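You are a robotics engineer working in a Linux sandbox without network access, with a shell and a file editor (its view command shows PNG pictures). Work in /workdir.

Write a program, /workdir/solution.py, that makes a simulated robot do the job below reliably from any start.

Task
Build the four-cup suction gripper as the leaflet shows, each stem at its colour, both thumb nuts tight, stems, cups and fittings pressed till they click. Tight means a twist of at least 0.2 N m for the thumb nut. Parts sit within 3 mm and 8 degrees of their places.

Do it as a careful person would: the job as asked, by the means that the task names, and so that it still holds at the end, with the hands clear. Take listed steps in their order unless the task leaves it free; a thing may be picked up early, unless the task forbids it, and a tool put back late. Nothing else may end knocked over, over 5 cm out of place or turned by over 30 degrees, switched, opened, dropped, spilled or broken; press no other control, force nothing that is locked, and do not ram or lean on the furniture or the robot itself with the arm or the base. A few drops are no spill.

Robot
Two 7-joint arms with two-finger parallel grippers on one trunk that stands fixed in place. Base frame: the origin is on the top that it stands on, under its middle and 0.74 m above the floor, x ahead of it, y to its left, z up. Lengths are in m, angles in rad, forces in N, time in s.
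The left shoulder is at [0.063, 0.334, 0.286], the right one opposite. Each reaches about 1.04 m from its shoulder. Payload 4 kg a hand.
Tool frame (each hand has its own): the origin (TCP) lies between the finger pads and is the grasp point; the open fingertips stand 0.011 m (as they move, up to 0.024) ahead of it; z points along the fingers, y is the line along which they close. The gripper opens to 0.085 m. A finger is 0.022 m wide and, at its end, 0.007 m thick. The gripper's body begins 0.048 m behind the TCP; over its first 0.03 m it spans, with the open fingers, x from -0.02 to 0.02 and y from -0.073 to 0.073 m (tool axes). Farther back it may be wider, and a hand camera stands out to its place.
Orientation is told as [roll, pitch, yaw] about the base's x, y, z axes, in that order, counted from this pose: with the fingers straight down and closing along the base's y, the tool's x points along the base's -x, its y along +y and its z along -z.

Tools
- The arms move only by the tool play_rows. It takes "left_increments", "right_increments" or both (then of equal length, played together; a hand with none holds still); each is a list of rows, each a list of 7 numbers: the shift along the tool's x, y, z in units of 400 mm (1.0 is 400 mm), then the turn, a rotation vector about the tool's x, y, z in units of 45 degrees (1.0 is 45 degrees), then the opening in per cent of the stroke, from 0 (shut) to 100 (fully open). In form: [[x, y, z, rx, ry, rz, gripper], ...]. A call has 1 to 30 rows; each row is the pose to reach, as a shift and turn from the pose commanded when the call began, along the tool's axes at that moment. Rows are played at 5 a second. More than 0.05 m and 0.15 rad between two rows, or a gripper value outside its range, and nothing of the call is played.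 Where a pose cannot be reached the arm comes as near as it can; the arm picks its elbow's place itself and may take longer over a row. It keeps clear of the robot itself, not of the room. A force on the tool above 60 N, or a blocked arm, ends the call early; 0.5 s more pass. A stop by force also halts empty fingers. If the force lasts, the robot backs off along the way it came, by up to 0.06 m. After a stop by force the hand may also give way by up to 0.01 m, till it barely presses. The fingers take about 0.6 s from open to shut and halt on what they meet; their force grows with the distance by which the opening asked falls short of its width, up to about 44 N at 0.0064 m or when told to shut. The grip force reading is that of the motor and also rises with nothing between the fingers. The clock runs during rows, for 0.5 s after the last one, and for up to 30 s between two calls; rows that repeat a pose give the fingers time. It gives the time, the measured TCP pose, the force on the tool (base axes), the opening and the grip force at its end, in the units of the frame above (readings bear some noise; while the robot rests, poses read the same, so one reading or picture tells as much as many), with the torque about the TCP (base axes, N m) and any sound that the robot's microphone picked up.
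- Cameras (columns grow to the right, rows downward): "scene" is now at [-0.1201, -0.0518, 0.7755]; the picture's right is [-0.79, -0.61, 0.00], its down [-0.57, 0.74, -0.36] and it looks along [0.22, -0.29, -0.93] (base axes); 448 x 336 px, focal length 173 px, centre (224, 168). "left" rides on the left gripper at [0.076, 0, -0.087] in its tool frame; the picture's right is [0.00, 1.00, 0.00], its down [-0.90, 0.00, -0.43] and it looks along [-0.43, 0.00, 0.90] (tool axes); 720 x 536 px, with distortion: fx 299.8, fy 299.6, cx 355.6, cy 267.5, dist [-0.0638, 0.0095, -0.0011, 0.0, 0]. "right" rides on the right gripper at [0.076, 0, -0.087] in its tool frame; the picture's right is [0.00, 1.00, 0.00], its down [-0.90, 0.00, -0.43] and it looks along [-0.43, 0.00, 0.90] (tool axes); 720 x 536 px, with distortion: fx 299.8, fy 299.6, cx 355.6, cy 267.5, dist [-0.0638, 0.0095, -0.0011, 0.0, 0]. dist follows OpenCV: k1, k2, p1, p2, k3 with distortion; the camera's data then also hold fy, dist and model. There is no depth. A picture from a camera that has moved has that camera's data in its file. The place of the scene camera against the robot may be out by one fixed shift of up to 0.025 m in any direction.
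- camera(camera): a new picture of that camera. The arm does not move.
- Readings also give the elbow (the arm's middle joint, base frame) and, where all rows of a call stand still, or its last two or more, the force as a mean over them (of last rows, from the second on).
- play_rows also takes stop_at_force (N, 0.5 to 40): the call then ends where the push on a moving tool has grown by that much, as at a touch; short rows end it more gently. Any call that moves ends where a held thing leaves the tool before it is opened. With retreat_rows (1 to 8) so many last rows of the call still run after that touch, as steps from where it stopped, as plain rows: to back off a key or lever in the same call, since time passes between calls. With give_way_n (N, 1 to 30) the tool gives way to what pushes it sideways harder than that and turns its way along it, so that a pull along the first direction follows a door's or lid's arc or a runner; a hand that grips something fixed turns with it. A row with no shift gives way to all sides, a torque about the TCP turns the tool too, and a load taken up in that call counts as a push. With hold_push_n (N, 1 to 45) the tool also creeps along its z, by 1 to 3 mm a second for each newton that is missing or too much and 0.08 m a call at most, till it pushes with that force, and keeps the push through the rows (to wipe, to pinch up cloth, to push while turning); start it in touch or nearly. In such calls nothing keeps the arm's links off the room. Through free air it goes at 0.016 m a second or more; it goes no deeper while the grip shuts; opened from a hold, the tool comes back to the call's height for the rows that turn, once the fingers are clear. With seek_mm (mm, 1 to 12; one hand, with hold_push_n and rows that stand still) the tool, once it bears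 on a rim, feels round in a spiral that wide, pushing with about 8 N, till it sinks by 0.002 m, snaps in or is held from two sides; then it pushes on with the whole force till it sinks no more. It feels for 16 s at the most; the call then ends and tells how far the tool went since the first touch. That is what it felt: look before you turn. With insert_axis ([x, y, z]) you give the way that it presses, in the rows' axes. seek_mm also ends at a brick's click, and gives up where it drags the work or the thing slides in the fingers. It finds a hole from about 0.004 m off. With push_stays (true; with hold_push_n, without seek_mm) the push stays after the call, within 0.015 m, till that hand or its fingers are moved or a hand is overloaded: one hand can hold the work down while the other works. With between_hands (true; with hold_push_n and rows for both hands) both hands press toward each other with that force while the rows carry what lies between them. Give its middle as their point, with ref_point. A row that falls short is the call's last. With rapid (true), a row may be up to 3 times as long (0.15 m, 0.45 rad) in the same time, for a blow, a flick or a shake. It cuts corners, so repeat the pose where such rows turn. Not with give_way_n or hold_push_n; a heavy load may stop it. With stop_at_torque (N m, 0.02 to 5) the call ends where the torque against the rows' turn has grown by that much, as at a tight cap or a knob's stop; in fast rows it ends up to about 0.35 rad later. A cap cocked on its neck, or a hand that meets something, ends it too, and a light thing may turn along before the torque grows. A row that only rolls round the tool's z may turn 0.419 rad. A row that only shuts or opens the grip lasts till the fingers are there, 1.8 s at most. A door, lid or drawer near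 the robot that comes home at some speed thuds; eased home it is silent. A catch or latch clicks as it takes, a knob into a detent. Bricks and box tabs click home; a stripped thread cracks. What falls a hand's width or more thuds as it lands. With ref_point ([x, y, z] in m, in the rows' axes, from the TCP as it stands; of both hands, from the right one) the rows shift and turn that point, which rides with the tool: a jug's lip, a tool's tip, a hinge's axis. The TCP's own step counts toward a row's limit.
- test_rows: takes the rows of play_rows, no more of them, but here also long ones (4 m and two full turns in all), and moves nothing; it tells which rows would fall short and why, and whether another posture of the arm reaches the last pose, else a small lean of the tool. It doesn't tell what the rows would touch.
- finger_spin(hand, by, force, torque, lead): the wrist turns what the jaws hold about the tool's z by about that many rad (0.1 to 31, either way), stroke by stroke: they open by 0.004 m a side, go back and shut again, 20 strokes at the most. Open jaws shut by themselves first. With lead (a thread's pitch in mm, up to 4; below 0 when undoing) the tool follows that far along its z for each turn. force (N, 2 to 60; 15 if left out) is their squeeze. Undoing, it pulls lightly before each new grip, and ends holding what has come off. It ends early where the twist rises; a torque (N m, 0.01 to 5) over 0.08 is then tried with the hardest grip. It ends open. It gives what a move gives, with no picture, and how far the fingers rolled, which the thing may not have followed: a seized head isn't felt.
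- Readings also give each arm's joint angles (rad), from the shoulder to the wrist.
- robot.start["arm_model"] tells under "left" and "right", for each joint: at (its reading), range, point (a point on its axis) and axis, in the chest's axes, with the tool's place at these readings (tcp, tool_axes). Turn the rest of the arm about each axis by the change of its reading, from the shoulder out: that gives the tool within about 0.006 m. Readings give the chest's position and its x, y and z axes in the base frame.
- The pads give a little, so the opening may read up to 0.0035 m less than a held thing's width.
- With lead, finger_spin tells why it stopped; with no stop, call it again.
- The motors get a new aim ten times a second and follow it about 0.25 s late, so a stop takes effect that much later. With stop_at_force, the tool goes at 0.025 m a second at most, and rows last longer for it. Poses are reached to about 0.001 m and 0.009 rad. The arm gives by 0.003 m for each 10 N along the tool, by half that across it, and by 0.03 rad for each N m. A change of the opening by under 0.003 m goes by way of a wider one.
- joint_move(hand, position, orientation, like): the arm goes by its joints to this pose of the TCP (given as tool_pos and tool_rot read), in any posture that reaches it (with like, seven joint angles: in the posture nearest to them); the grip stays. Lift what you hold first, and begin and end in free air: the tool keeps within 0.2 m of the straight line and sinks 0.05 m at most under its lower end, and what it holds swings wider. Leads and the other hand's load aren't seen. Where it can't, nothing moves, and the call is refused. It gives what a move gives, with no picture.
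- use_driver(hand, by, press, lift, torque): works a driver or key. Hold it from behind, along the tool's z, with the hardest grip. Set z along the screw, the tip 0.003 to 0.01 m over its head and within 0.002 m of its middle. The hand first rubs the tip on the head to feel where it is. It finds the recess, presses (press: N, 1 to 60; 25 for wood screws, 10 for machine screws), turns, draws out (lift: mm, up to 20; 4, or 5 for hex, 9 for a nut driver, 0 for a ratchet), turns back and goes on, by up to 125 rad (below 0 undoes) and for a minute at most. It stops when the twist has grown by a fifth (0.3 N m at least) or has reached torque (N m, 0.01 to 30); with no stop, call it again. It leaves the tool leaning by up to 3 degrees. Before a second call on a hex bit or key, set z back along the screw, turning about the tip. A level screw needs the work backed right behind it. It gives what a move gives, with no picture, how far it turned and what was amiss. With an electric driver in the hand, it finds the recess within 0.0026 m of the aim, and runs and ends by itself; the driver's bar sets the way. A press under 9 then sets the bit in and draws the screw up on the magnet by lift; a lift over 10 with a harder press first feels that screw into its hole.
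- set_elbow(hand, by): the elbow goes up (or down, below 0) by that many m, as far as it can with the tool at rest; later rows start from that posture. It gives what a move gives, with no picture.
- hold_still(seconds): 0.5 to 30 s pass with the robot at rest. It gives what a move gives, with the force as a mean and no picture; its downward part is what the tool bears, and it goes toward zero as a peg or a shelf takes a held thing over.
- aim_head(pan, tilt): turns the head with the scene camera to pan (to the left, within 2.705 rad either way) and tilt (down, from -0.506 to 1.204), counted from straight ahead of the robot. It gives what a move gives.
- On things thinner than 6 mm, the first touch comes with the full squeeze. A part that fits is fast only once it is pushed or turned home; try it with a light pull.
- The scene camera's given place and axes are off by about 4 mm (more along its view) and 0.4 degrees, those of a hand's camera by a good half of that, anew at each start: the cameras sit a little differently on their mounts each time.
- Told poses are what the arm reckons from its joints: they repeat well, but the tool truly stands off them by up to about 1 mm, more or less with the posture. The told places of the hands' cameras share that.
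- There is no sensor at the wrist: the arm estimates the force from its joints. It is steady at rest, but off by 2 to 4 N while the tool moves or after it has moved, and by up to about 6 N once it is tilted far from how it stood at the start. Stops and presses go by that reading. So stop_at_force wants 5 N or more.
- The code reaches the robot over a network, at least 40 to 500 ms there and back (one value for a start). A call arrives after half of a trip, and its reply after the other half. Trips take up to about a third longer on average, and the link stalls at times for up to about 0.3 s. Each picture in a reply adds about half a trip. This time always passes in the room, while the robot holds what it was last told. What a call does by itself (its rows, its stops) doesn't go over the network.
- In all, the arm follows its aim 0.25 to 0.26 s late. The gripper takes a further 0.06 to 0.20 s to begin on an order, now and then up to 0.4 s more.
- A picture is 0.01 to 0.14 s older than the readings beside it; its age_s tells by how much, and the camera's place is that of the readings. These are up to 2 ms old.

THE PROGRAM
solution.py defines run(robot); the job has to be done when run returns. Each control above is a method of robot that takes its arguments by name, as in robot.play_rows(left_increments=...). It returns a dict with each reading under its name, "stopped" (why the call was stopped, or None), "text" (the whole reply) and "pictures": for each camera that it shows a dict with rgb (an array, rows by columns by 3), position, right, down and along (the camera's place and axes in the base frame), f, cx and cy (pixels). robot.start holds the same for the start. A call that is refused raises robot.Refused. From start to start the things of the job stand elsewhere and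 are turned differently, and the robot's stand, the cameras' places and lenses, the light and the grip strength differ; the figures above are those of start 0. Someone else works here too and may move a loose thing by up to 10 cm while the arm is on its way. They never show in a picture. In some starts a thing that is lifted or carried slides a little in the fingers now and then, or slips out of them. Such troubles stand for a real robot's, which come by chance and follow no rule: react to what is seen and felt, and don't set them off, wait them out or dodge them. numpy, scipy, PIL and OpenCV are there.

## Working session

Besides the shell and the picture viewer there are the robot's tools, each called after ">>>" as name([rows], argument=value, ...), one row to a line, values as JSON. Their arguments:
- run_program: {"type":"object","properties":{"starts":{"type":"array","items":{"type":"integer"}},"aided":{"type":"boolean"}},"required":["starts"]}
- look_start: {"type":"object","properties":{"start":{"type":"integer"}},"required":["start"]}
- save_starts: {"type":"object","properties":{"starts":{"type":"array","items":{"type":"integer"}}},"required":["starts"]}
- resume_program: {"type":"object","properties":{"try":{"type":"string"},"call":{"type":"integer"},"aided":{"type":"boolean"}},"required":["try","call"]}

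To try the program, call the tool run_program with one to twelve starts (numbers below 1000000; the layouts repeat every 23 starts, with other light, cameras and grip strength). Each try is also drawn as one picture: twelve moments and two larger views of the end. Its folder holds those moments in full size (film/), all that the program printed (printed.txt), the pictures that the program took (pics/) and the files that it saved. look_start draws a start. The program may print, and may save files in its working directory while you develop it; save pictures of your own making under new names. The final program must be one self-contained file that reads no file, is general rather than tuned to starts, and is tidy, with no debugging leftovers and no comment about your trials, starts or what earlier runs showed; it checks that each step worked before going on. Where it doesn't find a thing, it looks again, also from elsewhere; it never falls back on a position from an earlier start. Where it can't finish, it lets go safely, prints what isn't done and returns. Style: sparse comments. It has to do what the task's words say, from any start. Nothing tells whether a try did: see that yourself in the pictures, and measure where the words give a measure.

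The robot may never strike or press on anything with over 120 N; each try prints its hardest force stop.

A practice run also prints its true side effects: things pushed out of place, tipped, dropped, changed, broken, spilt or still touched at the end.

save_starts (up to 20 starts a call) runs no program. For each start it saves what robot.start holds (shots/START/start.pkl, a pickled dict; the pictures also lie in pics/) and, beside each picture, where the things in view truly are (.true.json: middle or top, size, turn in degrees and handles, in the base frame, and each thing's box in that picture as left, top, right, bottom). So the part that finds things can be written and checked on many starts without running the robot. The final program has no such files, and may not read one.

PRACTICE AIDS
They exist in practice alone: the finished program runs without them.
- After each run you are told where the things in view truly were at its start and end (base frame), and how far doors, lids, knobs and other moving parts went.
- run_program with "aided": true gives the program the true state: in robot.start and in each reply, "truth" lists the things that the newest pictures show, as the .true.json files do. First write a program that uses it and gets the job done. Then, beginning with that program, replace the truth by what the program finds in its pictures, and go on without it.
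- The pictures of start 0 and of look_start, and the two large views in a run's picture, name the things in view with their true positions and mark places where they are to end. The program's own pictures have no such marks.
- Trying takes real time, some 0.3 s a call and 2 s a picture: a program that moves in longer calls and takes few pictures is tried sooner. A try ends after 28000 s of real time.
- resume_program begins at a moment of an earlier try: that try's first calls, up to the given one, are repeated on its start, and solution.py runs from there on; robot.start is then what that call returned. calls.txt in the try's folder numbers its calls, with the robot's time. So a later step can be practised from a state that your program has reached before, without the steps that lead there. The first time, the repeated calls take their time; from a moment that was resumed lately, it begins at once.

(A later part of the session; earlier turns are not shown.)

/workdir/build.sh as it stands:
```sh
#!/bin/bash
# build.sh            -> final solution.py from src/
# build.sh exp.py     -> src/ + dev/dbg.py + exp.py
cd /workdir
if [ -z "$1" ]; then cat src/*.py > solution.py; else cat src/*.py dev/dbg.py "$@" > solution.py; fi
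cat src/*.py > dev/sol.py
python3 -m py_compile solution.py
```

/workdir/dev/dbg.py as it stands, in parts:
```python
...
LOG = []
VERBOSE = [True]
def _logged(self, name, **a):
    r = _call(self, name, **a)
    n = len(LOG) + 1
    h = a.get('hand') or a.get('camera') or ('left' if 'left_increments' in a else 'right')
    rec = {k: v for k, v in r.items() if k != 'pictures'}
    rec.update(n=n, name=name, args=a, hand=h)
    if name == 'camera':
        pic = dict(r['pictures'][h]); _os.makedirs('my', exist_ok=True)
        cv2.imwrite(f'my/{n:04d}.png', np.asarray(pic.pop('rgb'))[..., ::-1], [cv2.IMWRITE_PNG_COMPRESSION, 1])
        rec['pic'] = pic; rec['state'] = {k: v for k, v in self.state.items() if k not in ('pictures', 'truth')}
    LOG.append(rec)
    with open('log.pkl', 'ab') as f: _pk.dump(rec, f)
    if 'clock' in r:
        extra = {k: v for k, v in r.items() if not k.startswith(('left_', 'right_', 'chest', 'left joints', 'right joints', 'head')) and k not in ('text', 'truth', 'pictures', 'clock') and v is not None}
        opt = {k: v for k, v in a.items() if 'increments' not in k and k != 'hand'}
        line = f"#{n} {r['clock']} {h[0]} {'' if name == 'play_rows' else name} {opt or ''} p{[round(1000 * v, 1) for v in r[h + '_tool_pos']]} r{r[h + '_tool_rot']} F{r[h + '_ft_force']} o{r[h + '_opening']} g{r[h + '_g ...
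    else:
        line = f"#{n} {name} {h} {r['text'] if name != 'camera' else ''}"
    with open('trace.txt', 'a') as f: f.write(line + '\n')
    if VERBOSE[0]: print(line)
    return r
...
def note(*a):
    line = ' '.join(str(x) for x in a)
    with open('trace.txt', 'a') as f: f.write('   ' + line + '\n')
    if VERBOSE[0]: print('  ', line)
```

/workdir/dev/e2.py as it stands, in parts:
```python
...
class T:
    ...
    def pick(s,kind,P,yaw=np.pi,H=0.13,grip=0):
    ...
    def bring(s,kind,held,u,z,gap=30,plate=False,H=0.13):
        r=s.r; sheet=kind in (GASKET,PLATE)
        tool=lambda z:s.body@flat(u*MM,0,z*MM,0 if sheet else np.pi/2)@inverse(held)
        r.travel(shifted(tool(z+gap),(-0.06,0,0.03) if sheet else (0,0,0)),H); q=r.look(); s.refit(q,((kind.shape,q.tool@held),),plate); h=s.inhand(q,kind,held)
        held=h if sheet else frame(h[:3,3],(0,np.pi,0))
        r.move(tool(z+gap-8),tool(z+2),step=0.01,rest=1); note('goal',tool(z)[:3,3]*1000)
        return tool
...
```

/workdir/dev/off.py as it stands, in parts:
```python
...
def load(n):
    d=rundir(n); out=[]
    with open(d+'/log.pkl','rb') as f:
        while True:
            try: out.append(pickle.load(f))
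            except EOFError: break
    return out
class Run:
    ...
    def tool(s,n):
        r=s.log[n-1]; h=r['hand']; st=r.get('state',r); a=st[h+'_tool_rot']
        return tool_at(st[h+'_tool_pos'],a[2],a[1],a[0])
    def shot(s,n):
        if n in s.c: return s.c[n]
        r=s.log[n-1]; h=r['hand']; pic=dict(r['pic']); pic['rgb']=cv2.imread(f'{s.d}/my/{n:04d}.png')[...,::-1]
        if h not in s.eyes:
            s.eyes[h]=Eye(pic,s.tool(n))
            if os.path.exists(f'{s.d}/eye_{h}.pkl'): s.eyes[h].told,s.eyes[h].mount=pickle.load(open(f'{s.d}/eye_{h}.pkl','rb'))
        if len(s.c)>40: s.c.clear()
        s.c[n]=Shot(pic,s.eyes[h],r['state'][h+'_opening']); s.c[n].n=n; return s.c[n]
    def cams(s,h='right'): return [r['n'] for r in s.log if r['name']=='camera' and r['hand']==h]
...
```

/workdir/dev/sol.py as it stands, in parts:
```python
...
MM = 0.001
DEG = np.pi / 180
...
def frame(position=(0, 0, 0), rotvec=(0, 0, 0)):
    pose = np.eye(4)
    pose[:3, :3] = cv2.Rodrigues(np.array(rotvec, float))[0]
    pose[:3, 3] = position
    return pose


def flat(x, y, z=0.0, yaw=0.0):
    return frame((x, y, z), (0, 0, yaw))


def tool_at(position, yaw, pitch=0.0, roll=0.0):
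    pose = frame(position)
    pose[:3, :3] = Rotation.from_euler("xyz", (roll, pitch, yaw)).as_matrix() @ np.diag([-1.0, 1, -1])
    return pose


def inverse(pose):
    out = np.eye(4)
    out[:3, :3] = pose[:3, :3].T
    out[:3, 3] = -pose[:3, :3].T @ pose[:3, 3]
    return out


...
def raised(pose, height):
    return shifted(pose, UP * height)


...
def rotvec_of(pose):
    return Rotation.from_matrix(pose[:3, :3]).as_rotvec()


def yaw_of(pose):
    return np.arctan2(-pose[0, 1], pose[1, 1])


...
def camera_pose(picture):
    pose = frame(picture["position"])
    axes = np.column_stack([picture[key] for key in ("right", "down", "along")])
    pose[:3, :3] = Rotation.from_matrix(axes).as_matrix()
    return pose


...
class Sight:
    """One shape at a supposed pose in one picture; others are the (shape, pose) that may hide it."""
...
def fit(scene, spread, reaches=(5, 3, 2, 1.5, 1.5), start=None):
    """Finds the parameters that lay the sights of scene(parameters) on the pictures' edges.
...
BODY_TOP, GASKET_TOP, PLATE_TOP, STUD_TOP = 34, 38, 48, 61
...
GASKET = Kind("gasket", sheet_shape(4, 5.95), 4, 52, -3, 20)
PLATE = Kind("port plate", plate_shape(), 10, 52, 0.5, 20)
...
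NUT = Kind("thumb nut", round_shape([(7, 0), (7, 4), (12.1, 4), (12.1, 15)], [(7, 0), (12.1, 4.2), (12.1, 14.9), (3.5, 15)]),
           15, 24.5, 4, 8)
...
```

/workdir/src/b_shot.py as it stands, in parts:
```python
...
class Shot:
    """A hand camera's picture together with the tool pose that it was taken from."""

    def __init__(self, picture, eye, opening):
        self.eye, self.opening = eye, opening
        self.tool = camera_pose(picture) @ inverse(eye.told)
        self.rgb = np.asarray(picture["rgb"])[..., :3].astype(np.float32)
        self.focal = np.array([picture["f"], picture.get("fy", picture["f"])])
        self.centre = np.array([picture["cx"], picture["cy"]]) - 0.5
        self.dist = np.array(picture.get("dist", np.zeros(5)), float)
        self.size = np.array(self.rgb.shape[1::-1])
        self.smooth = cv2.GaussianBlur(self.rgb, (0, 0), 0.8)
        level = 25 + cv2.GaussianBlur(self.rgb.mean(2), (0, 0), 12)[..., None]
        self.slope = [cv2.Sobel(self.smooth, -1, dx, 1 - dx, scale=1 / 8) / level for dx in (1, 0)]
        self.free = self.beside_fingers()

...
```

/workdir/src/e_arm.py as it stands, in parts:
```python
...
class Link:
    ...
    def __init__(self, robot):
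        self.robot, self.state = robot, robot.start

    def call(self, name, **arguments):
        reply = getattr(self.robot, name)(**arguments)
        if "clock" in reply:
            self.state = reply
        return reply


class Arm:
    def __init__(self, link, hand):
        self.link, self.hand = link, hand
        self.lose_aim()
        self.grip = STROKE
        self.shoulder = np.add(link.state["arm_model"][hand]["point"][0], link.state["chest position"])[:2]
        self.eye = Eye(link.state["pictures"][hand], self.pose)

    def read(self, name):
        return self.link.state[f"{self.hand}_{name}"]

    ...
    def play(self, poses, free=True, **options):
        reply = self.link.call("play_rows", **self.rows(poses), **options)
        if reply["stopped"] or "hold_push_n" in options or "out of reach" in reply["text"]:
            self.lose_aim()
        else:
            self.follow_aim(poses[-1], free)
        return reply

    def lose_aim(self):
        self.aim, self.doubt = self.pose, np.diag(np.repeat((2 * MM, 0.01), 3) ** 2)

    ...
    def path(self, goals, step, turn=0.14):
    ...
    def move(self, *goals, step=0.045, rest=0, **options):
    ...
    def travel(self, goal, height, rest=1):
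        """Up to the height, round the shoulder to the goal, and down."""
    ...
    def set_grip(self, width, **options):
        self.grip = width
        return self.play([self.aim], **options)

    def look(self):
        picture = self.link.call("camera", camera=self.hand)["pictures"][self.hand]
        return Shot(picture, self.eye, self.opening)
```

```bash
cd /workdir && python3 - <<'E'
import sys; sys.path.insert(0,'dev')
from off import *
import pickle
from scipy.optimize import least_squares
st=pickle.load(open('shots/8/start.pkl','rb'))
a=st['right_tool_rot']; T0=tool_at(st['right_tool_pos'],a[2],a[1],a[0]); C0=camera_pose(st['pictures']['right'])
print('told',inverse(T0)@C0)
for s in range(23):
    q=pickle.load(open(f'shots/{s}/start.pkl','rb'))
    o=[]
    for h in ('right','left'):
        a=q[h+'_tool_rot']; T=tool_at(q[h+'_tool_pos'],a[2],a[1],a[0]); M=inverse(T)@camera_pose(q['pictures'][h])
        o+=[M[:3,3]*1000,rotvec_of(M@inverse(inverse(T0)@C0))*1000]
    print(s,*[np.round(x,1) for x in o])
R=Run(9)
cmd=np.eye(4); seg=[]; segs=[]
for r in R.log:
    if r['hand']!='right': continue
    if r['name']=='play_rows':
        row=np.array(r['args']['right_increments'][-1]); cmd=cmd@frame(row[:3]*.4,row[3:6]*np.pi/4)
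        if r['stopped'] or 'out of reach' in r['text']: print('break',r['n']); segs.append(seg); seg=[]
    elif r['name']=='camera': seg.append((r['n'],cmd.copy(),camera_pose(r['pic']),R.tool(r['n'])))
segs.append(seg)
for seg in segs:
    if len(seg)<4: continue
    for which,M0 in ((2,inverse(T0)@C0),(3,np.eye(4))):
        A0=seg[0][which]@inverse(M0)@inverse(seg[0][1])
        def f(v):
            out=[]
            for s in seg:
                P=frame(v[:3],v[3:6])@A0@s[1]; Q=s[which]@inverse(M0)@frame(v[6:9],v[9:12])
                out.append(np.r_[Q[:3,3]-P[:3,3],0.1*rotvec_of(Q@inverse(P))]*1000)
            return np.r_[np.ravel(out),v*10]
        x=least_squares(f,np.zeros(12)); print(which,x.x*1000); print(np.round(np.c_[[s[0] for s in seg],x.fun[:-12].reshape(-1,6)*[1,1,1,10,10,10]],2))
E
```

```text
told [[-0.0009 -0.9022 -0.4314  0.0761]
 [ 1.     -0.0006 -0.0009 -0.0008]
 [ 0.0005 -0.4314  0.9022 -0.0871]
 [ 0.      0.      0.      1.    ]]
0 [ 76.3  -0.5 -87.2] [-1.5  0.5 -1.3] [ 76.1   0.2 -86.9] [-2.5 -0.9 -2.1]
1 [ 74.8  -0.9 -87.4] [ 1.2  1.7 -1.1] [ 75.9  -0.1 -87.2] [ 0.2  0.7 -0.3]
2 [ 76.   -1.1 -87.3] [-0.6  0.4 -1.8] [ 76.2   0.1 -87.2] [-0.7  0.9 -1.1]
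3 [ 74.7  -0.1 -87.4] [-0.4  0.9 -1.1] [ 75.6  -0.5 -87. ] [-0.7  1.7 -0.3]
4 [ 75.6   1.3 -87.4] [-0.1  0.7  0.6] [ 75.3  -0.3 -87. ] [-0.2  1.1  0.8]
5 [ 76.7   0.2 -87.2] [ 0.9  2.1 -1.4] [ 75.4   0.5 -87.1] [ 0.9  2.2 -1.7]
6 [ 75.8  -0.9 -87.2] [ 0.3  2.3 -0.7] [ 76.2   0.  -87.2] [-0.1  1.7 -1. ]
7 [ 75.4  -0.7 -87.2] [0.2 1.7 1.3] [ 76.   -0.3 -87. ] [-0.4  1.3 -0.1]
8 [ 76.1  -0.8 -87.1] [0. 0. 0.] [ 75.8   0.3 -87.1] [0.5 0.8 0.1]
9 [ 74.5  -0.2 -87.2] [-0.9  2.  -2.3] [ 75.9  -0.4 -87.2] [-1.   1.2 -2.5]
10 [ 75.4   1.2 -87.7] [ 1.6  3.2 -0. ] [ 75.2  -0.2 -87. ] [ 1.2  1.7 -0.9]
11 [ 77.   -0.1 -87.6] [-1.  -0.   0.6] [ 76.1   0.6 -87. ] [-1.  -0.5 -0. ]
12 [ 75.4  -0.7 -86.9] [ 0.4  1.1 -1.1] [ 75.9   0.1 -87.2] [-0.5  2.2  0.4]
13 [ 74.6   0.1 -87.2] [-1.  -0.6 -0.3] [ 75.7  -0.4 -86.9] [-0.5 -0.   0.6]
14 [ 76.3   0.8 -87.2] [-0.5 -0.3 -2.4] [ 75.4   0.5 -87.2] [-0.5 -0.9 -2.4]
15 [ 75.    0.1 -87.3] [-0.7  1.  -2.8] [ 75.7  -0.4 -86.8] [-0.3  0.2 -3.4]
16 [ 75.8  -0.9 -87.4] [-0.7  1.1  1.1] [ 76.2   0.4 -87.1] [-0.6 -0.3  0.2]
17 [ 75.2  -0.7 -87.3] [-0.3  0.5 -1.2] [ 76.3  -0.2 -86.9] [-0.   1.1 -1.2]
18 [ 75.8   0.7 -87.2] [-2.6  0.6 -1.3] [ 75.2   0.  -87.1] [-3.4  1.1 -0.3]
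19 [ 75.5   1.1 -87.4] [-0.7 -0.1  1. ] [ 75.3  -0.2 -87. ] [-1.3  0.8  0. ]
20 [ 76.1  -0.9 -87.6] [ 1.   2.9 -1.1] [ 76.   -0.1 -87. ] [-0.5  2.  -1.9]
21 [ 76.2  -1.1 -87.3] [ 0.1 -0.1 -0. ] [ 76.3   0.4 -87.2] [-0.   0.1  0.4]
22 [ 77.    0.4 -87.2] [ 1.4  2.  -0.3] [ 75.5   0.6 -87. ] [ 1.   1.4 -0.5]
break 88
2 [ 0.8414 -0.443  -6.0899  0.605  -0.5383 -0.0858  0.4017 -1.0728  6.3296  0.6989 -1.1246 -0.0336]
[[ 2.    0.36  0.13  0.02  0.52 -0.16  0.12]
 [ 4.   -0.03 -0.09  0.12 -0.96  1.84  1.1 ]
 [ 6.    0.05 -0.27 -0.28 -3.5  -0.25 -1.91]
 [16.    0.23 -0.02 -0.   -0.97  0.32 -1.34]
 [18.   -0.11  0.3  -0.44 -0.37  0.81 -0.94]
 [26.    0.1   0.05 -0.34  1.15 -0.57  0.76]
 [34.    0.32 -0.16 -0.3  -2.92 -0.42 -1.88]
 [36.   -0.22  0.02 -0.07 -1.3  -0.52 -2.88]
 [44.   -0.13  0.32 -0.22  0.71  2.25  6.16]
 [52.    0.   -0.08  0.36 -0.72  2.22  4.85]
 [54.    0.25 -0.06 -0.02 -2.22  3.8  -3.73]
 [62.    0.2   0.11 -0.23  1.11 -0.88  0.27]
 [67.   -0.39 -0.12  0.09 -1.04 -4.02 -1.63]
 [69.    0.16 -0.6   0.67 -3.84 -2.79  1.62]
 [72.   -0.49 -0.16  0.29 -3.71 -2.92  1.74]
 [74.   -0.29  0.44  0.15 -2.94 -0.9  -2.17]
 [82.   -0.26  0.48 -0.08  1.82 -2.49  0.89]
 [87.    0.25 -0.28  0.28  1.18  3.58 -1.09]]
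3 [-0.3354 -0.3671  4.8112 -1.3587  0.3536  0.3071  0.0595 -0.263  -5.5731 -0.1269  0.6765 -1.1704]
[[ 2.    0.37  0.08  0.04  0.68 -0.23  0.86]
 [ 4.   -0.02 -0.04 -0.12 -0.77  0.97  1.46]
 [ 6.    0.02 -0.34 -0.33 -2.61  0.11 -1.68]
 [16.    0.27  0.08 -0.22 -1.33 -0.22 -1.68]
 [18.   -0.01  0.29 -0.32 -0.33  1.78 -1.27]
 [26.    0.    0.19 -0.38  2.67 -1.2   1.93]
 [34.    0.04 -0.23  0.65 -3.33 -0.21 -2.24]
 [36.    0.25 -0.08 -0.07  0.68 -0.21 -3.83]
 [44.   -0.1   0.26 -0.49  0.66  2.81  6.24]
 [52.   -0.19 -0.07  0.52 -0.3   1.82  4.7 ]
 [54.    0.08  0.08  0.06 -0.83  4.63 -4.09]
 [62.    0.12  0.27 -0.49  2.17 -0.36  0.52]
 [67.   -0.29 -0.25  0.09 -1.87 -3.91 -1.33]
 [69.    0.19 -0.34  0.51 -4.61 -2.56  1.46]
 [72.   -0.19  0.01  0.51 -4.61 -3.56  1.47]
 [74.   -0.56  0.13  0.17 -2.59  0.43 -2.31]
 [82.   -0.29  0.29 -0.45  2.42 -1.59  0.69]
 [87.    0.31 -0.31  0.33  1.27  4.35 -0.97]]
```

```bash
cd /workdir && python3 - <<'E'
import re
p='src/b_shot.py'; s=open(p).read()
s=s.replace('''    def __init__(self, picture, eye, opening):
        self.eye, self.opening = eye, opening
        self.tool = camera_pose(picture) @ inverse(eye.told)
''','''    def __init__(self, picture, eye, tool, opening):
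        self.eye, self.tool, self.opening = eye, tool, opening
''')
open(p,'w').write(s)
p='src/e_arm.py'; s=open(p).read()
s=s.replace("Shot(picture, self.eye, self.opening)","Shot(picture, self.eye, self.pose, self.opening)")
open(p,'w').write(s)
p='dev/off.py'; s=open(p).read()
s=s.replace("Shot(pic,s.eyes[h],r['state']","Shot(pic,s.eyes[h],s.tool(n),r['state']")
open(p,'w').write(s)
E
./build.sh; rm -f runs/*/eye_*.pkl
python3 - <<'E'
import sys; sys.path.insert(0,'/workdir/dev')
from off import *
import pickle
R=Run(8)
G=flat(.196,-.62,.02,np.pi/2); P=flat(.114,-.62,.02,np.pi/2)
def cal(sh):
    e=sh[0].eye
    def scene(v):
        m=e.told@frame(v[:3],v[3:6])
        return [Sight(q,o,X,camera=q.tool@m) for q in sh for o,X in ((GASKET.shape,G@flat(v[6],v[7],v[8],v[9])),(PLATE.shape,P@flat(v[10],v[11],v[8],v[12])))]
    v,sc=fit(scene,[.002]*3+[.005]*3+[.003,.003,.0001,.02,.003,.003,.02],(8,6,4,3,2,1.5,1.5)); print(round(sc,2),np.round(v*1000,2))
    return e.told,e.told@frame(v[:3],v[3:6])
for k in R.cams()[:12]: print(k,R.tool(k)[:3,3],yaw_of(R.tool(k))/DEG)
cal([R.shot(k) for k in R.cams()[:7]])
R=Run(9)
eye=cal([R.shot(k) for k in (2,4,6)])
eye=cal([R.shot(k) for k in (2,4,6,54)])
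c=pickle.load(open('/workdir/dev/cache.pkl','rb')); c['eye']=eye; c['body']=flat(.317,-.309,0,np.pi/2); pickle.dump(c,open('/workdir/dev/cache.pkl','wb'))
E
cat runs/011_start8/calls.txt | tail -32 | cut -c1-150
```

```text
2 [ 0.2201 -0.6193  0.1395] -0.00022918327084016813
4 [ 0.1799 -0.5808  0.1407] 89.78248649700001
6 [ 0.1606 -0.6196  0.1402] -179.79415611205232
8 [ 0.1794 -0.6604  0.1387] -89.89742183150537
10 [ 0.1802 -0.6199  0.0709] 179.90828930270334
12 [ 0.1302 -0.6202  0.0696] 179.9783986882788
14 [ 0.1478 -0.62    0.0701] 148.54303523782835
16 [ 0.1475 -0.6203  0.0701] 148.08445804360196
18 [ 0.1478 -0.6209  0.0702] 147.56900698610593
20 [ 0.1486 -0.6216  0.0702] 147.14551876675503
22 [ 0.1485 -0.6217  0.0702] 147.05355583893714
24 [ 0.2502 -0.6497  0.2   ] 0.2864788975654116
0.94 [ 1.57 -1.22  4.1   1.9   3.04 -8.64 -0.04  0.27 -0.02  5.48 -0.5   0.24  5.76]
0.96 [ 0.34 -0.61  4.09  1.88 -1.31 -1.1  -0.02  0.31  0.01 -3.3   0.23  0.28 -3.55]
0.97 [ 0.24 -0.57  4.08  2.02 -1.68  2.06 -0.06  0.33  0.01 -6.86  0.49  0.28 -6.8 ]
72 115.2 s play_rows
73 115.5 s camera
74 117.4 s play_rows
75 119.3 s play_rows
76 120.7 s play_rows
77 124.2 s play_rows
78 124.5 s camera
79 127.7 s play_rows
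80 131.0 s play_rows
81 132.4 s play_rows
82 133.7 s play_rows
83 133.9 s camera
84 138.3 s play_rows
85 138.5 s camera
86 140.5 s play_rows
87 141.8 s play_rows
88 143.2 s play_rows
89 146.1 s play_rows
90 146.4 s camera
91 148.3 s play_rows
92 150.2 s play_rows
93 150.5 s camera
94 175.3 s finger_spin
95 175.6 s camera
96 199.8 s finger_spin
97 200.0 s camera
98 202.5 s finger_spin
99 202.7 s camera
100 205.1 s finger_spin
101 205.4 s camera
102 206.7 s play_rows
103 206.9 s camera
```

```bash
cd /workdir && python3 -c "
import pickle; c=pickle.load(open('dev/cache.pkl','rb')); print(c['model']['right']['range'])" && python3 - <<'E'
p='/workdir/dev/dbg.py'; s=open(p).read()
s=s.replace("and k not in ('text', 'truth', 'pictures', 'clock') and v is not None}","and k not in ('text', 'truth', 'pictures', 'clock') and not k.startswith('stopped in') and v is not None}")
s=s.replace("F{r[h + '_ft_force']} o","F{r[h + '_ft_force']} T{r[h + '_torque']} o")
open(p,'w').write(s)
E
cat > dev/e3.py <<'E'
def nut(s):
    s.r.look(); note([(t['centre'],t['foot_top_z'],t['yaw'],t['tilt']) for t in LOG[-1]['truth'] if t['name'] in('thumb nut','gripper body') and t['centre'][1]>-0.5],s.r.read('joint angles'))
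def run(robot):
    s=T(robot); r=s.r
    held=s.pick(NUT,flat(.248,-.59,.008),H=0.11); tool=s.bring(NUT,held,-64,STUD_TOP,H=0.11,plate=True)
    r.move(tool(PLATE_TOP),step=0.001,stop_at_force=6)
    nut(s)
    r.play([r.aim@frame(rotvec=(0,0,0.2*k)) for k in range(1,11)],hold_push_n=5,stop_at_torque=0.3)
    nut(s)
    a=r.aim
    r.move(raised(a,0.004),step=0.001,stop_at_force=8,free=False)
    nut(s)
E
./build.sh dev/e2.py dev/e3.py
```

```text
[[-3.05433, 3.05433], [-2.19911, 2.19911], [-3.05433, 3.05433], [0.03491, 2.53073], [-3.05433, 3.05433], [-2.04204, 2.04204], [-3.05433, 3.05433]]
```

>>> resume_program(try="011_start8", call=83, aided=true)

```text
start 8: the program ran to its end; ended at 158 s after 14 calls; force stops 0; side effects: head nut1 is still touched; picture: runs/012_start8/film.png
truly, at the start (base frame, m): gripper body middle [0.208, -0.311, 0.03], turned 99.0 degrees; filter plug middle [0.247, -0.725, 0.015], turned -90.0 degrees; filter plug middle [0.29, -0.695, 0.015], turned -90.0 degrees; filter plug middle [0.29, -0.545, 0.015], turned -90.0 degrees; filter plug middle [0.247, -0.515, 0.015], turned -90.0 degrees; gasket middle [0.196, -0.62, 0.022], turned 90.0 degrees; port plate middle [0.114, -0.62, 0.025], turned 90.0 degrees; thumb nut middle [0.248, -0.65, 0.016], turned -90.0 degrees; thumb nut middle [0.248, -0.59, 0.016], turned -90.0 degrees; hose coupler middle [0.267, -0.07, 0.031], turned 90.0 degrees; vacuum sensor middle [0.267, 0.0, 0.029], turned 90.0 degrees; brass silencer middle [0.267, 0.07, 0.033], turned 90.0 degrees; red cup stem middle [0.122, 0.03, 0.038], turned 90.0 degrees; green cup stem middle [0.122, 0.09, 0.038], turned 90.0 degrees; bellows cup middle [0.194, -0.09, 0.025], turned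 -90.0 degrees; bellows cup middle [0.194, -0.03, 0.025], turned -90.0 degrees
truly, at the end (base frame, m): gripper body middle [0.316, -0.309, 0.03], turned 90.0 degrees; filter plug middle [0.317, -0.404, 0.027], turned -95.0 degrees; gasket middle [0.317, -0.309, 0.037], turned 90.0 degrees; port plate middle [0.316, -0.309, 0.044], turned 90.0 degrees; thumb nut middle [0.317, -0.373, 0.062], turned 155.0 degrees; hose coupler middle [0.267, -0.07, 0.031], turned 90.0 degrees; vacuum sensor middle [0.267, 0.0, 0.029], turned 90.0 degrees; brass silencer middle [0.267, 0.07, 0.033], turned 90.0 degrees; red cup stem middle [0.122, 0.03, 0.038], turned 90.0 degrees; yellow cup stem middle [0.122, -0.09, 0.038], turned 90.0 degrees; green cup stem middle [0.122, 0.09, 0.038], turned 90.0 degrees; blue cup stem middle [0.122, -0.03, 0.038], turned 90.0 degrees; bellows cup middle [0.194, -0.09, 0.025], turned -90.0 degrees; bellows cup middle [0.194, -0.03, 0.025], turned -90.0 degrees; bellows cup middle [0.194, 0.03, 0.025], turned -90.0 degrees; bellows cup middle [0.194, 0.09, 0.025], turned -90.0 degrees
#1 138.2 r   p[245.7, -590.3, 73.0] r[-0.005, -0.001, 3.14] F[1.4, -0.3, 1.1] T[-0.11, 0.35, -0.15] o0.0388 g0.3 
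#2 camera right 
   part thumb nut 0.82 [ 0.0814  0.0296 -0.    ] [ 0.2481 -0.59    0.008 ]
#3 140.4 r   p[248.6, -589.3, 35.7] r[0.007, 0.0, 3.138] F[-0.2, -0.6, 0.8] T[0.0, -0.11, -0.01] o0.0388 g0.0 
#4 141.6 r   p[248.6, -589.4, 35.8] r[0.009, 0.0, 3.138] F[-0.7, -0.5, 0.6] T[-0.04, -0.21, -0.03] o0.0256 g31.6 
   held [-0.5165  0.322  27.804 ]
#5 142.9 r   p[249.1, -590.2, 55.5] r[0.009, 0.0, 3.138] F[-1.9, 1.0, -2.9] T[-0.22, -0.16, -0.18] o0.0256 g31.6 
#6 145.9 r   p[317.8, -373.0, 118.8] r[0.002, -0.002, 3.136] F[-0.3, -0.7, -0.7] T[-0.07, 0.08, 0.03] o0.0256 g31.6 
#7 camera right 
   body 0.91 [-0.171   0.0417  0.5259 -2.1245] [ 0.317  -0.3092  0.0005] 89.87827473174993
   inhand 0.82 [  0.0534  -0.0501  -0.0966  -0.0564 -23.9845   0.01  ]
   expect [ 0.3172 -0.373   0.0985] [([0.317, -0.373, 0.098], 2)]
#8 148.1 r   p[317.1, -373.3, 91.0] r[0.002, -0.003, 3.138] F[0.0, 0.2, 0.4] T[-0.11, 0.11, 0.07] o0.0256 g31.9 
   goal [ 317.5203 -373.2219   89.2181]
#9 150.9 r  {'stop_at_force': 6} p[317.4, -373.0, 82.5] r[0.002, -0.002, 3.136] F[-1.0, -0.2, 1.4] T[0.01, -0.14, -0.01] o0.0256 g32.3 {'stopped': "stopped in row 10 (right hand): the force on the tool changed by as much as was asked; the commanded pose now lies on the row's line, as far along as the tool got"}
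#10 camera right 
   [([0.316, -0.309, 0.03], [0.0, 0.061], 90.0, 0), ([0.317, -0.373, 0.062], [0.054, 0.069], -90.0, 0)] [-0.688, 0.433, -0.667, 2.388, 0.599, 0.482, -0.482]
#11 155.1 r  {'hold_push_n': 5, 'stop_at_torque': 0.3} p[316.2, -373.9, 82.2] r[0.0, 0.0, 1.136] F[-2.7, -0.8, 4.6] T[0.07, 0.04, 0.09] o0.0256 g31.5 
#12 camera right 
   [([0.316, -0.309, 0.03], [0.0, 0.061], 90.0, 0), ([0.317, -0.373, 0.062], [0.054, 0.069], 155.0, 0)] [-0.208, 0.342, -0.04, 2.41, 0.035, 0.389, -1.868]
#13 157.6 r  {'stop_at_force': 8} p[316.2, -373.9, 82.2] r[-0.002, 0.0, 1.138] F[-1.9, -0.1, 0.6] T[0.03, 0.02, 0.12] o0.0256 g32.0 {'stopped': "stopped in row 5 (right hand): the force on the tool changed by as much as was asked; the commanded pose now lies on the row's line, as far along as the tool got"}
#14 camera right 
   [([0.316, -0.309, 0.03], [0.0, 0.061], 90.0, 0), ([0.317, -0.373, 0.062], [0.054, 0.069], 155.0, 0)] [-0.206, 0.34, -0.038, 2.412, 0.035, 0.387, -1.868]
```

```bash
cd /workdir && tail -1 runs/012_start8/calls.txt && cat > dev/e3.py <<'E'
def nut(s):
    s.r.look(); note([(t['centre'],t['foot_top_z'],t['yaw'],t['tilt']) for t in LOG[-1]['truth'] if t['name'] in('thumb nut','gripper body','port plate') and t['centre'][1]>-0.5],s.r.read('joint angles'))
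def run(robot):
    s=T(robot); r=s.r
    c=np.array([.3172,-.373,.0822])
    r.set_grip(0.034); r.travel(tool_at(c,np.pi),0)
    for i in range(4):
        q=s.L.call('finger_spin',hand='right',by=20,lead=1.0,torque=0.3); r.lose_aim(); print(q['text'][:300]); 
        nut(s)
        if q['stopped']: break
E
./build.sh dev/e2.py dev/e3.py
```

```text
97 157.8 s camera
```

>>> resume_program(try="012_start8", call=97, aided=true)

```text
start 8: the program ran to its end; ended at 328 s after 8 calls; force stops 0; side effects: none; picture: runs/013_start8/film.png
truly, at the start (base frame, m): gripper body middle [0.208, -0.311, 0.03], turned 99.0 degrees; filter plug middle [0.247, -0.725, 0.015], turned -90.0 degrees; filter plug middle [0.29, -0.695, 0.015], turned -90.0 degrees; filter plug middle [0.29, -0.545, 0.015], turned -90.0 degrees; filter plug middle [0.247, -0.515, 0.015], turned -90.0 degrees; gasket middle [0.196, -0.62, 0.022], turned 90.0 degrees; port plate middle [0.114, -0.62, 0.025], turned 90.0 degrees; thumb nut middle [0.248, -0.65, 0.016], turned -90.0 degrees; thumb nut middle [0.248, -0.59, 0.016], turned -90.0 degrees; hose coupler middle [0.267, -0.07, 0.031], turned 90.0 degrees; vacuum sensor middle [0.267, 0.0, 0.029], turned 90.0 degrees; brass silencer middle [0.267, 0.07, 0.033], turned 90.0 degrees; red cup stem middle [0.122, 0.03, 0.038], turned 90.0 degrees; green cup stem middle [0.122, 0.09, 0.038], turned 90.0 degrees; bellows cup middle [0.194, -0.09, 0.025], turned -90.0 degrees; bellows cup middle [0.194, -0.03, 0.025], turned -90.0 degrees
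truly, at the end (base frame, m): gripper body middle [0.316, -0.309, 0.03], turned 90.0 degrees; filter plug middle [0.247, -0.725, 0.015], turned -90.0 degrees; filter plug middle [0.29, -0.695, 0.015], turned -90.0 degrees; filter plug middle [0.316, -0.341, 0.027], turned -93.0 degrees; gasket middle [0.317, -0.309, 0.037], turned 90.0 degrees; port plate middle [0.316, -0.309, 0.043], turned 90.0 degrees; thumb nut middle [0.248, -0.65, 0.016], turned -90.0 degrees; thumb nut middle [0.316, -0.373, 0.056], turned -112.0 degrees; hose coupler middle [0.267, -0.07, 0.031], turned 90.0 degrees; vacuum sensor middle [0.267, 0.0, 0.029], turned 90.0 degrees; brass silencer middle [0.267, 0.07, 0.033], turned 90.0 degrees; red cup stem middle [0.122, 0.03, 0.038], turned 90.0 degrees; green cup stem middle [0.122, 0.09, 0.038], turned 90.0 degrees; bellows cup middle [0.194, -0.09, 0.025], turned -90.0 degrees; bellows cup middle [0.194, -0.03, 0.025], turned -90.0 degrees; bellows cup middle [0.194, 0.03, 0.025], turned -90.0 degrees
#1 159.1 r   p[317.6, -373.4, 82.1] r[-0.002, 0.0, 1.138] F[0.6, -0.1, 1.1] T[0.01, 0.11, -0.05] o0.0344 g0.1 
#2 163.5 r   p[317.0, -373.0, 82.3] r[0.002, -0.003, -3.138] F[-2.3, 0.1, 0.1] T[0.0, -0.14, -0.01] o0.0344 g0.0 
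#3 227.6 r finger_spin {'by': 20, 'lead': 1.0, 'torque': 0.3} p[316.7, -373.6, 80.1] r[0.011, -0.001, -1.213] F[-0.8, 0.7, -0.1] T[-0.18, 0.08, -0.1] o0.038 g0.0 {'fingers rolled': 16.93, 'strokes': 6}
clock: 227.6
left_tool_pos: [0.4498, 0.3497, 0.2486]
left_tool_rot: [-0.002, 0.004, 1.569]
left_ft_force: [0.4, -0.2, 0.0]
left_mean force: [0.52, -0.15, 0.15]
left_torque: [0.02, 0.14, -0.02]
left_opening: 0.0847
left_grip_force: 0.2
left_joint angles: [0.286, 0.262, 0.435, 1.772, -0.126, 1.134, 1.
#4 camera right 
   [([0.316, -0.309, 0.03], [0.0, 0.061], 90.0, 0), ([0.316, -0.309, 0.044], [0.039, 0.049], 90.0, 0), ([0.317, -0.373, 0.059], [0.051, 0.066], -97.0, 0)] [0.721, 0.63, 1.285, 2.45, -0.986, 0.756, -3.025]
#5 299.8 r finger_spin {'by': 20, 'lead': 1.0, 'torque': 0.3} p[316.5, -373.3, 78.4] r[0.002, -0.005, -1.21] F[-1.6, 0.7, 0.2] T[-0.27, -0.11, -0.12] o0.0384 g0.1 {'fingers rolled': 15.708, 'strokes': 6}
clock: 299.8
left_tool_pos: [0.4498, 0.3497, 0.2486]
left_tool_rot: [-0.002, 0.004, 1.569]
left_ft_force: [0.0, 1.6, 0.5]
left_mean force: [-0.15, 1.51, 0.19]
left_torque: [-0.26, 0.17, -0.01]
left_opening: 0.0847
left_grip_force: 0.0
left_joint angles: [0.284, 0.262, 0.433, 1.772, -0.124, 1.134, 1.
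#6 camera right 
   [([0.316, -0.309, 0.03], [0.0, 0.061], 90.0, 0), ([0.316, -0.309, 0.044], [0.039, 0.049], 90.0, 0), ([0.317, -0.373, 0.056], [0.049, 0.064], 75.0, 0)] [0.737, 0.658, 1.307, 2.447, -0.998, 0.777, -3.014]
#7 327.2 r finger_spin {'by': 20, 'lead': 1.0, 'torque': 0.3} p[315.8, -372.7, 78.1] r[0.0, -0.004, -0.71] F[-1.8, -0.9, -0.7] T[0.05, -0.06, -0.12] o0.0376 g0.1 {'stopped': 'the twist at the wrist rose to the torque asked for', 'fingers rolled': 2.67, 'strokes': 3}
clock: 327.2
left_tool_pos: [0.4498, 0.3497, 0.2486]
left_tool_rot: [-0.002, 0.004, 1.569]
left_ft_force: [1.1, 2.1, -0.6]
left_mean force: [1.01, 2.26, -0.74]
left_torque: [-0.31, 0.15, 0.02]
left_opening: 0.0847
left_grip_force: 0.0
left_joint angles: [0.283, 0.262, 0.433, 1.772, -0.124, 1.134, 1.
#8 camera right 
   [([0.316, -0.309, 0.03], [0.0, 0.061], 90.0, 0), ([0.316, -0.309, 0.043], [0.038, 0.049], 90.0, 0), ([0.316, -0.373, 0.056], [0.048, 0.063], -112.0, 0)] [0.682, 0.581, 1.189, 2.449, -0.941, 0.682, -2.599]
```

```bash
cd /workdir && cat > dev/e3.py <<'E'
def nut(s):
    s.r.look(); note([(t['centre'],t['foot_top_z'],t['yaw'],t['tilt']) for t in LOG[-1]['truth'] if t['name'] in('thumb nut','gripper body','port plate') and t['centre'][1]>-0.5],s.r.read('joint angles'))
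def run(robot):
    s=T(robot); r=s.r
    c=np.array([.3168,-.373,.0822]); VERBOSE[0]=False
    r.set_grip(0.034); r.travel(tool_at(c,270*DEG),0)
    def turn(a,n,lead=0): return [r.aim@frame((0,0,lead*a*k/n/2/np.pi),(0,0,a*k/n)) for k in range(1,n+1)]
    tot=2
    for i in range(14):
        r.set_grip(0,free=False)
        VERBOSE[0]=True
        if tot<31:
            q=r.play(turn(3.3,8,MM),free=False,stop_at_torque=0.3); tot+=3.3
        else:
            for j in range(6):
                q=r.play(turn(.55,5,MM),free=False,stop_at_torque=0.3); tot+=.55; note(tot)
                if q['stopped']: break
        VERBOSE[0]=False
        if q['stopped']: break
        r.set_grip(0.034,free=False); r.play(turn(-3.3,8))
    VERBOSE[0]=True
    nut(s)
    for t in (0.3,0.4,0.5,0.7):
        r.set_grip(0.034,free=False); r.play(turn(-.4,2)); r.set_grip(0,free=False)
        r.play(turn(.8,20),free=False,stop_at_torque=t); nut(s)
E
./build.sh dev/e2.py dev/e3.py
```

```text
(no output)
```

>>> resume_program(try="012_start8", call=97, aided=true)

```text
start 8: the program ran to its end; ended at 322 s after 83 calls; force stops 0; side effects: head nut1 is still touched; picture: runs/014_start8/film.png
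truly, at the start (base frame, m): gripper body middle [0.208, -0.311, 0.03], turned 99.0 degrees; filter plug middle [0.247, -0.725, 0.015], turned -90.0 degrees; filter plug middle [0.29, -0.695, 0.015], turned -90.0 degrees; filter plug middle [0.29, -0.545, 0.015], turned -90.0 degrees; filter plug middle [0.247, -0.515, 0.015], turned -90.0 degrees; gasket middle [0.196, -0.62, 0.022], turned 90.0 degrees; port plate middle [0.114, -0.62, 0.025], turned 90.0 degrees; thumb nut middle [0.248, -0.65, 0.016], turned -90.0 degrees; thumb nut middle [0.248, -0.59, 0.016], turned -90.0 degrees; hose coupler middle [0.267, -0.07, 0.031], turned 90.0 degrees; vacuum sensor middle [0.267, 0.0, 0.029], turned 90.0 degrees; brass silencer middle [0.267, 0.07, 0.033], turned 90.0 degrees; red cup stem middle [0.122, 0.03, 0.038], turned 90.0 degrees; green cup stem middle [0.122, 0.09, 0.038], turned 90.0 degrees; bellows cup middle [0.194, -0.09, 0.025], turned -90.0 degrees; bellows cup middle [0.194, -0.03, 0.025], turned -90.0 degrees
truly, at the end (base frame, m): gripper body middle [0.316, -0.309, 0.03], turned 90.0 degrees; filter plug middle [0.317, -0.404, 0.027], turned -96.0 degrees; gasket middle [0.317, -0.309, 0.037], turned 90.0 degrees; port plate middle [0.316, -0.309, 0.043], turned 90.0 degrees; thumb nut middle [0.316, -0.373, 0.056], turned -124.0 degrees; hose coupler middle [0.267, -0.07, 0.031], turned 90.0 degrees; vacuum sensor middle [0.267, 0.0, 0.029], turned 90.0 degrees; brass silencer middle [0.267, 0.07, 0.033], turned 90.0 degrees; red cup stem middle [0.122, 0.03, 0.038], turned 90.0 degrees; green cup stem middle [0.122, 0.09, 0.038], turned 90.0 degrees; bellows cup middle [0.194, -0.09, 0.025], turned -90.0 degrees; bellows cup middle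 [0.194, -0.03, 0.025], turned -90.0 degrees; bellows cup middle [0.194, 0.03, 0.025], turned -90.0 degrees; bellows cup middle [0.194, 0.09, 0.025], turned -90.0 degrees; parts board middle [0.202, -0.62, 0.01], turned 90.0 degrees; parts board middle [0.202, 0.0, 0.01], turned 90.0 degrees
'}
#68 camera right 
   [([0.316, -0.309, 0.03], [0.0, 0.061], 90.0, 0), ([0.316, -0.309, 0.043], [0.038, 0.048], 90.0, 0), ([0.316, -0.373, 0.056], [0.048, 0.063], -121.0, 0)] [-1.047, 0.862, -1.356, 2.389, 1.154, 0.944, -1.388]
#69 296.9 r   p[316.6, -373.2, 75.2] r[-0.001, -0.002, 2.882] F[-0.7, 0.2, -0.8] T[-0.18, 0.11, -0.06] o0.0336 g0.0 
#70 298.1 r   p[316.7, -373.1, 75.8] r[-0.002, -0.002, -2.999] F[-0.8, 0.4, 0.2] T[-0.23, 0.0, -0.11] o0.0336 g0.1 
#71 299.2 r   p[316.5, -373.1, 75.7] r[-0.002, -0.002, -3.0] F[-1.2, 0.3, 0.9] T[-0.25, -0.01, -0.06] o0.0256 g32.0 
#72 302.5 r  {'stop_at_torque': 0.4} p[316.6, -373.2, 75.5] r[-0.002, -0.002, 2.852] F[-0.8, -1.6, 2.7] T[0.34, -0.12, 0.09] o0.0249 g31.6 {'stopped': 'stopped in row 12 (right hand): the torque grew by the amount asked; the commanded pose is now the measured one'}
#73 camera right 
   [([0.316, -0.309, 0.03], [0.0, 0.061], 90.0, 0), ([0.316, -0.309, 0.043], [0.038, 0.048], 90.0, 0), ([0.316, -0.373, 0.056], [0.048, 0.063], -122.0, 0)] [-1.044, 0.852, -1.346, 2.389, 1.148, 0.932, -1.408]
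#74 304.1 r   p[316.6, -373.2, 75.4] r[-0.002, -0.002, 2.854] F[-0.3, -0.9, 1.8] T[0.14, 0.14, 0.03] o0.0336 g0.1 
#75 305.2 r   p[316.3, -373.6, 75.9] r[0.0, -0.002, -3.031] F[-1.3, 1.5, -0.1] T[-0.18, -0.02, -0.1] o0.0336 g0.0 
#76 306.4 r   p[316.2, -373.1, 75.8] r[-0.002, -0.003, -3.031] F[-2.1, 0.7, -0.3] T[0.16, -0.13, 0.02] o0.0256 g31.5 
#77 311.2 r  {'stop_at_torque': 0.5} p[316.7, -373.4, 75.4] r[-0.002, -0.002, 2.457] F[-0.9, -1.6, -0.5] T[0.31, -0.06, 0.02] o0.0253 g31.4 
#78 camera right 
   [([0.316, -0.309, 0.03], [0.0, 0.061], 90.0, 0), ([0.316, -0.309, 0.043], [0.038, 0.048], 90.0, 0), ([0.316, -0.373, 0.056], [0.048, 0.063], -122.0, 0)] [-1.026, 0.787, -1.272, 2.389, 1.114, 0.852, -1.749]
#79 313.0 r   p[316.7, -373.4, 75.3] r[-0.002, -0.004, 2.454] F[-1.6, -1.4, 0.6] T[0.31, -0.11, -0.1] o0.0344 g0.1 
#80 314.1 r   p[316.7, -373.6, 75.8] r[-0.002, -0.002, 2.852] F[-1.2, 0.0, 0.7] T[-0.25, -0.05, -0.16] o0.0344 g0.0 
#81 315.5 r   p[316.7, -373.2, 75.7] r[-0.004, -0.004, 2.852] F[-0.2, 0.8, 0.9] T[-0.04, -0.06, -0.07] o0.0243 g32.6 
#82 321.0 r  {'stop_at_torque': 0.7} p[316.4, -373.2, 75.1] r[0.0, -0.001, 2.058] F[-2.5, 0.2, 1.4] T[0.04, 0.0, 0.09] o0.0253 g31.7 
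#83 camera right 
   [([0.316, -0.309, 0.03], [0.0, 0.061], 90.0, 0), ([0.316, -0.309, 0.043], [0.038, 0.048], 90.0, 0), ([0.316, -0.373, 0.056], [0.048, 0.063], -124.0, 0)] [-0.997, 0.719, -1.192, 2.393, 1.072, 0.77, -2.093]
```

```bash
cd /workdir && head -c 100000 runs/014_start8/trace.txt | grep -v "^   [0-9]" | head -68 | grep "stop_at_torque" | sed -e "s/{'stop_at_torque': 0.3}//" | cut -c1-170; python3 - <<'E'
import sys; sys.path.insert(0,'/workdir/dev')
from off import *
for r in load(14)[:30]:
    if 'clock' in r: print(r['n'],r['clock'],r['right_joint angles'],r['right_elbow'])
E
```

```text
#5 171.4 r   p[316.6, -373.6, 81.6] r[-0.002, 0.0, 1.409] F[-2.0, 0.3, 0.0] T[-0.18, -0.02, -0.15] o0.0243 g31.7 
#9 180.1 r   p[316.5, -374.2, 80.4] r[-0.002, 0.0, 1.407] F[-0.3, -4.8, 0.5] T[-0.03, 0.07, -0.09] o0.0243 g31.5 
#13 189.2 r   p[316.3, -374.1, 80.0] r[0.0, 0.0, 1.405] F[-0.3, -2.4, -0.6] T[-0.24, 0.27, 0.03] o0.0243 g31.5 
#17 197.7 r   p[316.5, -373.7, 79.7] r[-0.002, -0.002, 1.407] F[-0.9, -6.4, 0.2] T[0.18, 0.11, -0.02] o0.0243 g31.7 
#21 206.8 r   p[316.4, -373.8, 78.9] r[-0.002, -0.002, 1.404] F[-2.1, -3.5, 1.6] T[0.17, 0.1, -0.09] o0.0243 g31.7 
#25 215.0 r   p[316.4, -373.9, 78.8] r[0.0, 0.003, 1.407] F[-1.7, -3.2, 0.0] T[0.1, 0.04, -0.15] o0.0243 g32.3 
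#29 223.7 r   p[316.4, -373.8, 78.1] r[0.0, -0.002, 1.405] F[-2.0, -3.8, 0.4] T[0.15, 0.06, 0.02] o0.0243 g31.3 
#33 232.2 r   p[316.2, -374.2, 77.2] r[0.0, 0.0, 1.407] F[0.7, -5.2, 0.8] T[0.1, 0.22, -0.02] o0.0243 g32.1 
#37 241.2 r   p[316.3, -373.9, 76.4] r[0.0, 0.0, 1.407] F[-0.6, -3.4, 0.1] T[-0.13, 0.0, -0.18] o0.0243 g31.6 
#41 248.6 r   p[316.5, -373.2, 78.1] r[-0.002, -0.003, -2.12] F[-4.0, -2.8, 0.4] T[-0.06, 0.01, 0.02] o0.0253 g31.7 
#42 250.3 r   p[316.4, -373.1, 78.0] r[-0.002, -0.002, -2.667] F[-3.7, -3.4, 0.8] T[0.12, -0.06, 0.01] o0.0253 g31.9 
#43 252.1 r   p[316.4, -373.1, 77.9] r[-0.002, -0.004, 3.068] F[-1.9, 0.4, 1.4] T[-0.11, -0.04, -0.06] o0.0253 g32.7 
#44 253.8 r   p[316.4, -373.1, 77.8] r[-0.001, -0.005, 2.512] F[-1.0, 0.6, 0.4] T[-0.14, 0.03, 0.0] o0.0253 g31.5 
#45 255.6 r   p[316.4, -373.1, 77.7] r[0.0, -0.005, 1.969] F[-1.2, 0.1, -0.1] T[-0.09, -0.13, -0.08] o0.0253 g32.0 
#46 257.3 r   p[316.3, -373.1, 77.5] r[0.0, -0.002, 1.412] F[-0.9, -0.2, 0.3] T[-0.19, 0.11, -0.11] o0.0253 g31.8 
#50 264.9 r   p[316.5, -373.0, 77.3] r[-0.004, 0.002, -2.117] F[-1.6, -2.2, 0.2] T[0.11, -0.05, 0.0] o0.0256 g32.0 
#51 266.6 r   p[316.5, -373.0, 77.3] r[-0.005, 0.002, -2.665] F[-0.9, -0.4, -1.3] T[-0.07, 0.0, -0.2] o0.0256 g32.2 
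#52 268.4 r   p[316.5, -373.0, 77.2] r[-0.004, 0.002, 3.067] F[-0.5, -0.9, 2.3] T[-0.06, -0.09, -0.07] o0.0256 g32.6 
#53 270.1 r   p[316.4, -373.1, 77.1] r[-0.003, 0.002, 2.511] F[-1.8, -0.6, 1.4] T[-0.12, -0.04, 0.02] o0.0256 g31.3 
#54 271.9 r   p[316.5, -373.1, 77.0] r[-0.002, -0.005, 1.963] F[-1.1, -1.5, 0.6] T[0.3, 0.13, -0.1] o0.0256 g31.8 
#55 273.7 r   p[316.4, -373.1, 76.9] r[-0.002, -0.003, 1.41] F[-3.7, -1.5, 0.0] T[-0.2, -0.26, 0.1] o0.0256 g32.0 
#59 281.4 r   p[316.5, -372.9, 76.1] r[-0.002, 0.005, -2.119] F[0.5, -1.7, -1.5] T[0.21, 0.16, -0.09] o0.0253 g31.4 
#60 283.1 r   p[316.7, -372.9, 76.0] r[-0.002, -0.002, -2.66] F[-1.1, -1.4, -0.5] T[-0.13, -0.03, 0.28] o0.0253 g31.8 
#61 285.6 r   p[316.6, -373.0, 75.9] r[-0.004, -0.003, 3.067] F[-1.1, -0.4, -0.7] T[0.07, -0.14, -0.28] o0.0243 g31.9 
#62 287.1 r   p[316.9, -373.2, 76.0] r[-0.003, -0.003, 2.864] F[1.1, 0.5, -1.7] T[-0.13, 0.3, -0.04] o0.0249 g31.7 {'stopped': 'stopped in row 3 (right hand): the torque 
#67 295.3 r   p[316.6, -373.2, 75.3] r[-0.002, -0.002, 2.878] F[-1.3, 0.1, -0.5] T[-0.18, 0.05, -0.06] o0.0243 g32.0 {'stopped': 'stopped in row 11 (right hand): the torq
1 159.3 [-0.204, 0.342, -0.038, 2.409, 0.035, 0.389, -1.868] [0.1971, -0.364, 0.6816]
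2 164.1 [-0.761, 0.459, -0.761, 2.389, 0.679, 0.504, -0.047] [0.1871, -0.461, 0.6651]
3 166.8 [-0.939, 0.586, -1.045, 2.388, 0.916, 0.644, 0.747] [0.1882, -0.519, 0.6389]
4 168.2 [-0.939, 0.586, -1.045, 2.388, 0.916, 0.646, 0.747] [0.1882, -0.519, 0.6389]
5 171.4 [0.11, 0.349, 0.354, 2.423, -0.307, 0.405, -1.225] [0.205, -0.3199, 0.6808]
6 172.8 [0.112, 0.349, 0.353, 2.421, -0.305, 0.407, -1.227] [0.2062, -0.3191, 0.6802]
7 175.7 [-1.047, 0.791, -1.314, 2.381, 1.091, 0.883, 0.525] [0.199, -0.59, 0.5861]
8 176.9 [-1.044, 0.791, -1.312, 2.381, 1.089, 0.883, 0.524] [0.199, -0.59, 0.5861]
9 180.1 [0.087, 0.351, 0.328, 2.423, -0.288, 0.398, -1.248] [0.206, -0.3228, 0.6799]
10 181.8 [0.086, 0.351, 0.326, 2.424, -0.288, 0.396, -1.25] [0.206, -0.3228, 0.6799]
11 184.8 [-1.031, 0.752, -1.271, 2.386, 1.079, 0.834, 0.546] [0.1972, -0.5781, 0.5972]
12 186.2 [-1.03, 0.75, -1.269, 2.386, 1.075, 0.834, 0.543] [0.1969, -0.577, 0.598]
13 189.2 [0.093, 0.353, 0.335, 2.424, -0.298, 0.398, -1.237] [0.207, -0.3219, 0.6799]
14 190.6 [0.098, 0.349, 0.335, 2.423, -0.293, 0.4, -1.239] [0.2058, -0.3208, 0.6802]
15 193.5 [-1.047, 0.792, -1.316, 2.384, 1.1, 0.88, 0.517] [0.199, -0.5909, 0.586]
16 194.7 [-1.047, 0.791, -1.314, 2.386, 1.1, 0.88, 0.513] [0.1989, -0.5901, 0.5861]
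17 197.7 [0.087, 0.353, 0.328, 2.426, -0.298, 0.394, -1.234] [0.2071, -0.3227, 0.6801]
18 199.4 [0.084, 0.353, 0.326, 2.426, -0.298, 0.394, -1.236] [0.2071, -0.3227, 0.6801]
19 202.4 [-1.051, 0.812, -1.332, 2.382, 1.112, 0.901, 0.503] [0.2009, -0.5961, 0.58]
20 203.8 [-1.047, 0.81, -1.33, 2.386, 1.11, 0.899, 0.496] [0.2011, -0.5951, 0.581]
21 206.8 [0.157, 0.361, 0.419, 2.428, -0.379, 0.405, -1.152] [0.21, -0.3117, 0.6779]
22 207.9 [0.162, 0.36, 0.419, 2.426, -0.37, 0.408, -1.154] [0.209, -0.3121, 0.679]
23 210.9 [-1.045, 0.789, -1.307, 2.388, 1.103, 0.871, 0.517] [0.199, -0.5899, 0.5871]
24 212.1 [-1.04, 0.787, -1.304, 2.388, 1.101, 0.871, 0.515] [0.1999, -0.5889, 0.5871]
25 215.0 [0.119, 0.36, 0.365, 2.424, -0.323, 0.398, -1.213] [0.2098, -0.318, 0.6791]
26 216.4 [0.122, 0.358, 0.363, 2.423, -0.316, 0.401, -1.215] [0.2089, -0.3181, 0.679]
27 219.4 [-1.047, 0.812, -1.325, 2.382, 1.112, 0.897, 0.501] [0.2021, -0.5959, 0.58]
28 220.7 [-1.049, 0.81, -1.323, 2.386, 1.112, 0.895, 0.499] [0.201, -0.5951, 0.5809]
29 223.7 [0.051, 0.356, 0.286, 2.424, -0.269, 0.387, -1.271] [0.2088, -0.3282, 0.6789]
30 224.8 [0.054, 0.354, 0.286, 2.421, -0.262, 0.391, -1.272] [0.2081, -0.3279, 0.68]
```

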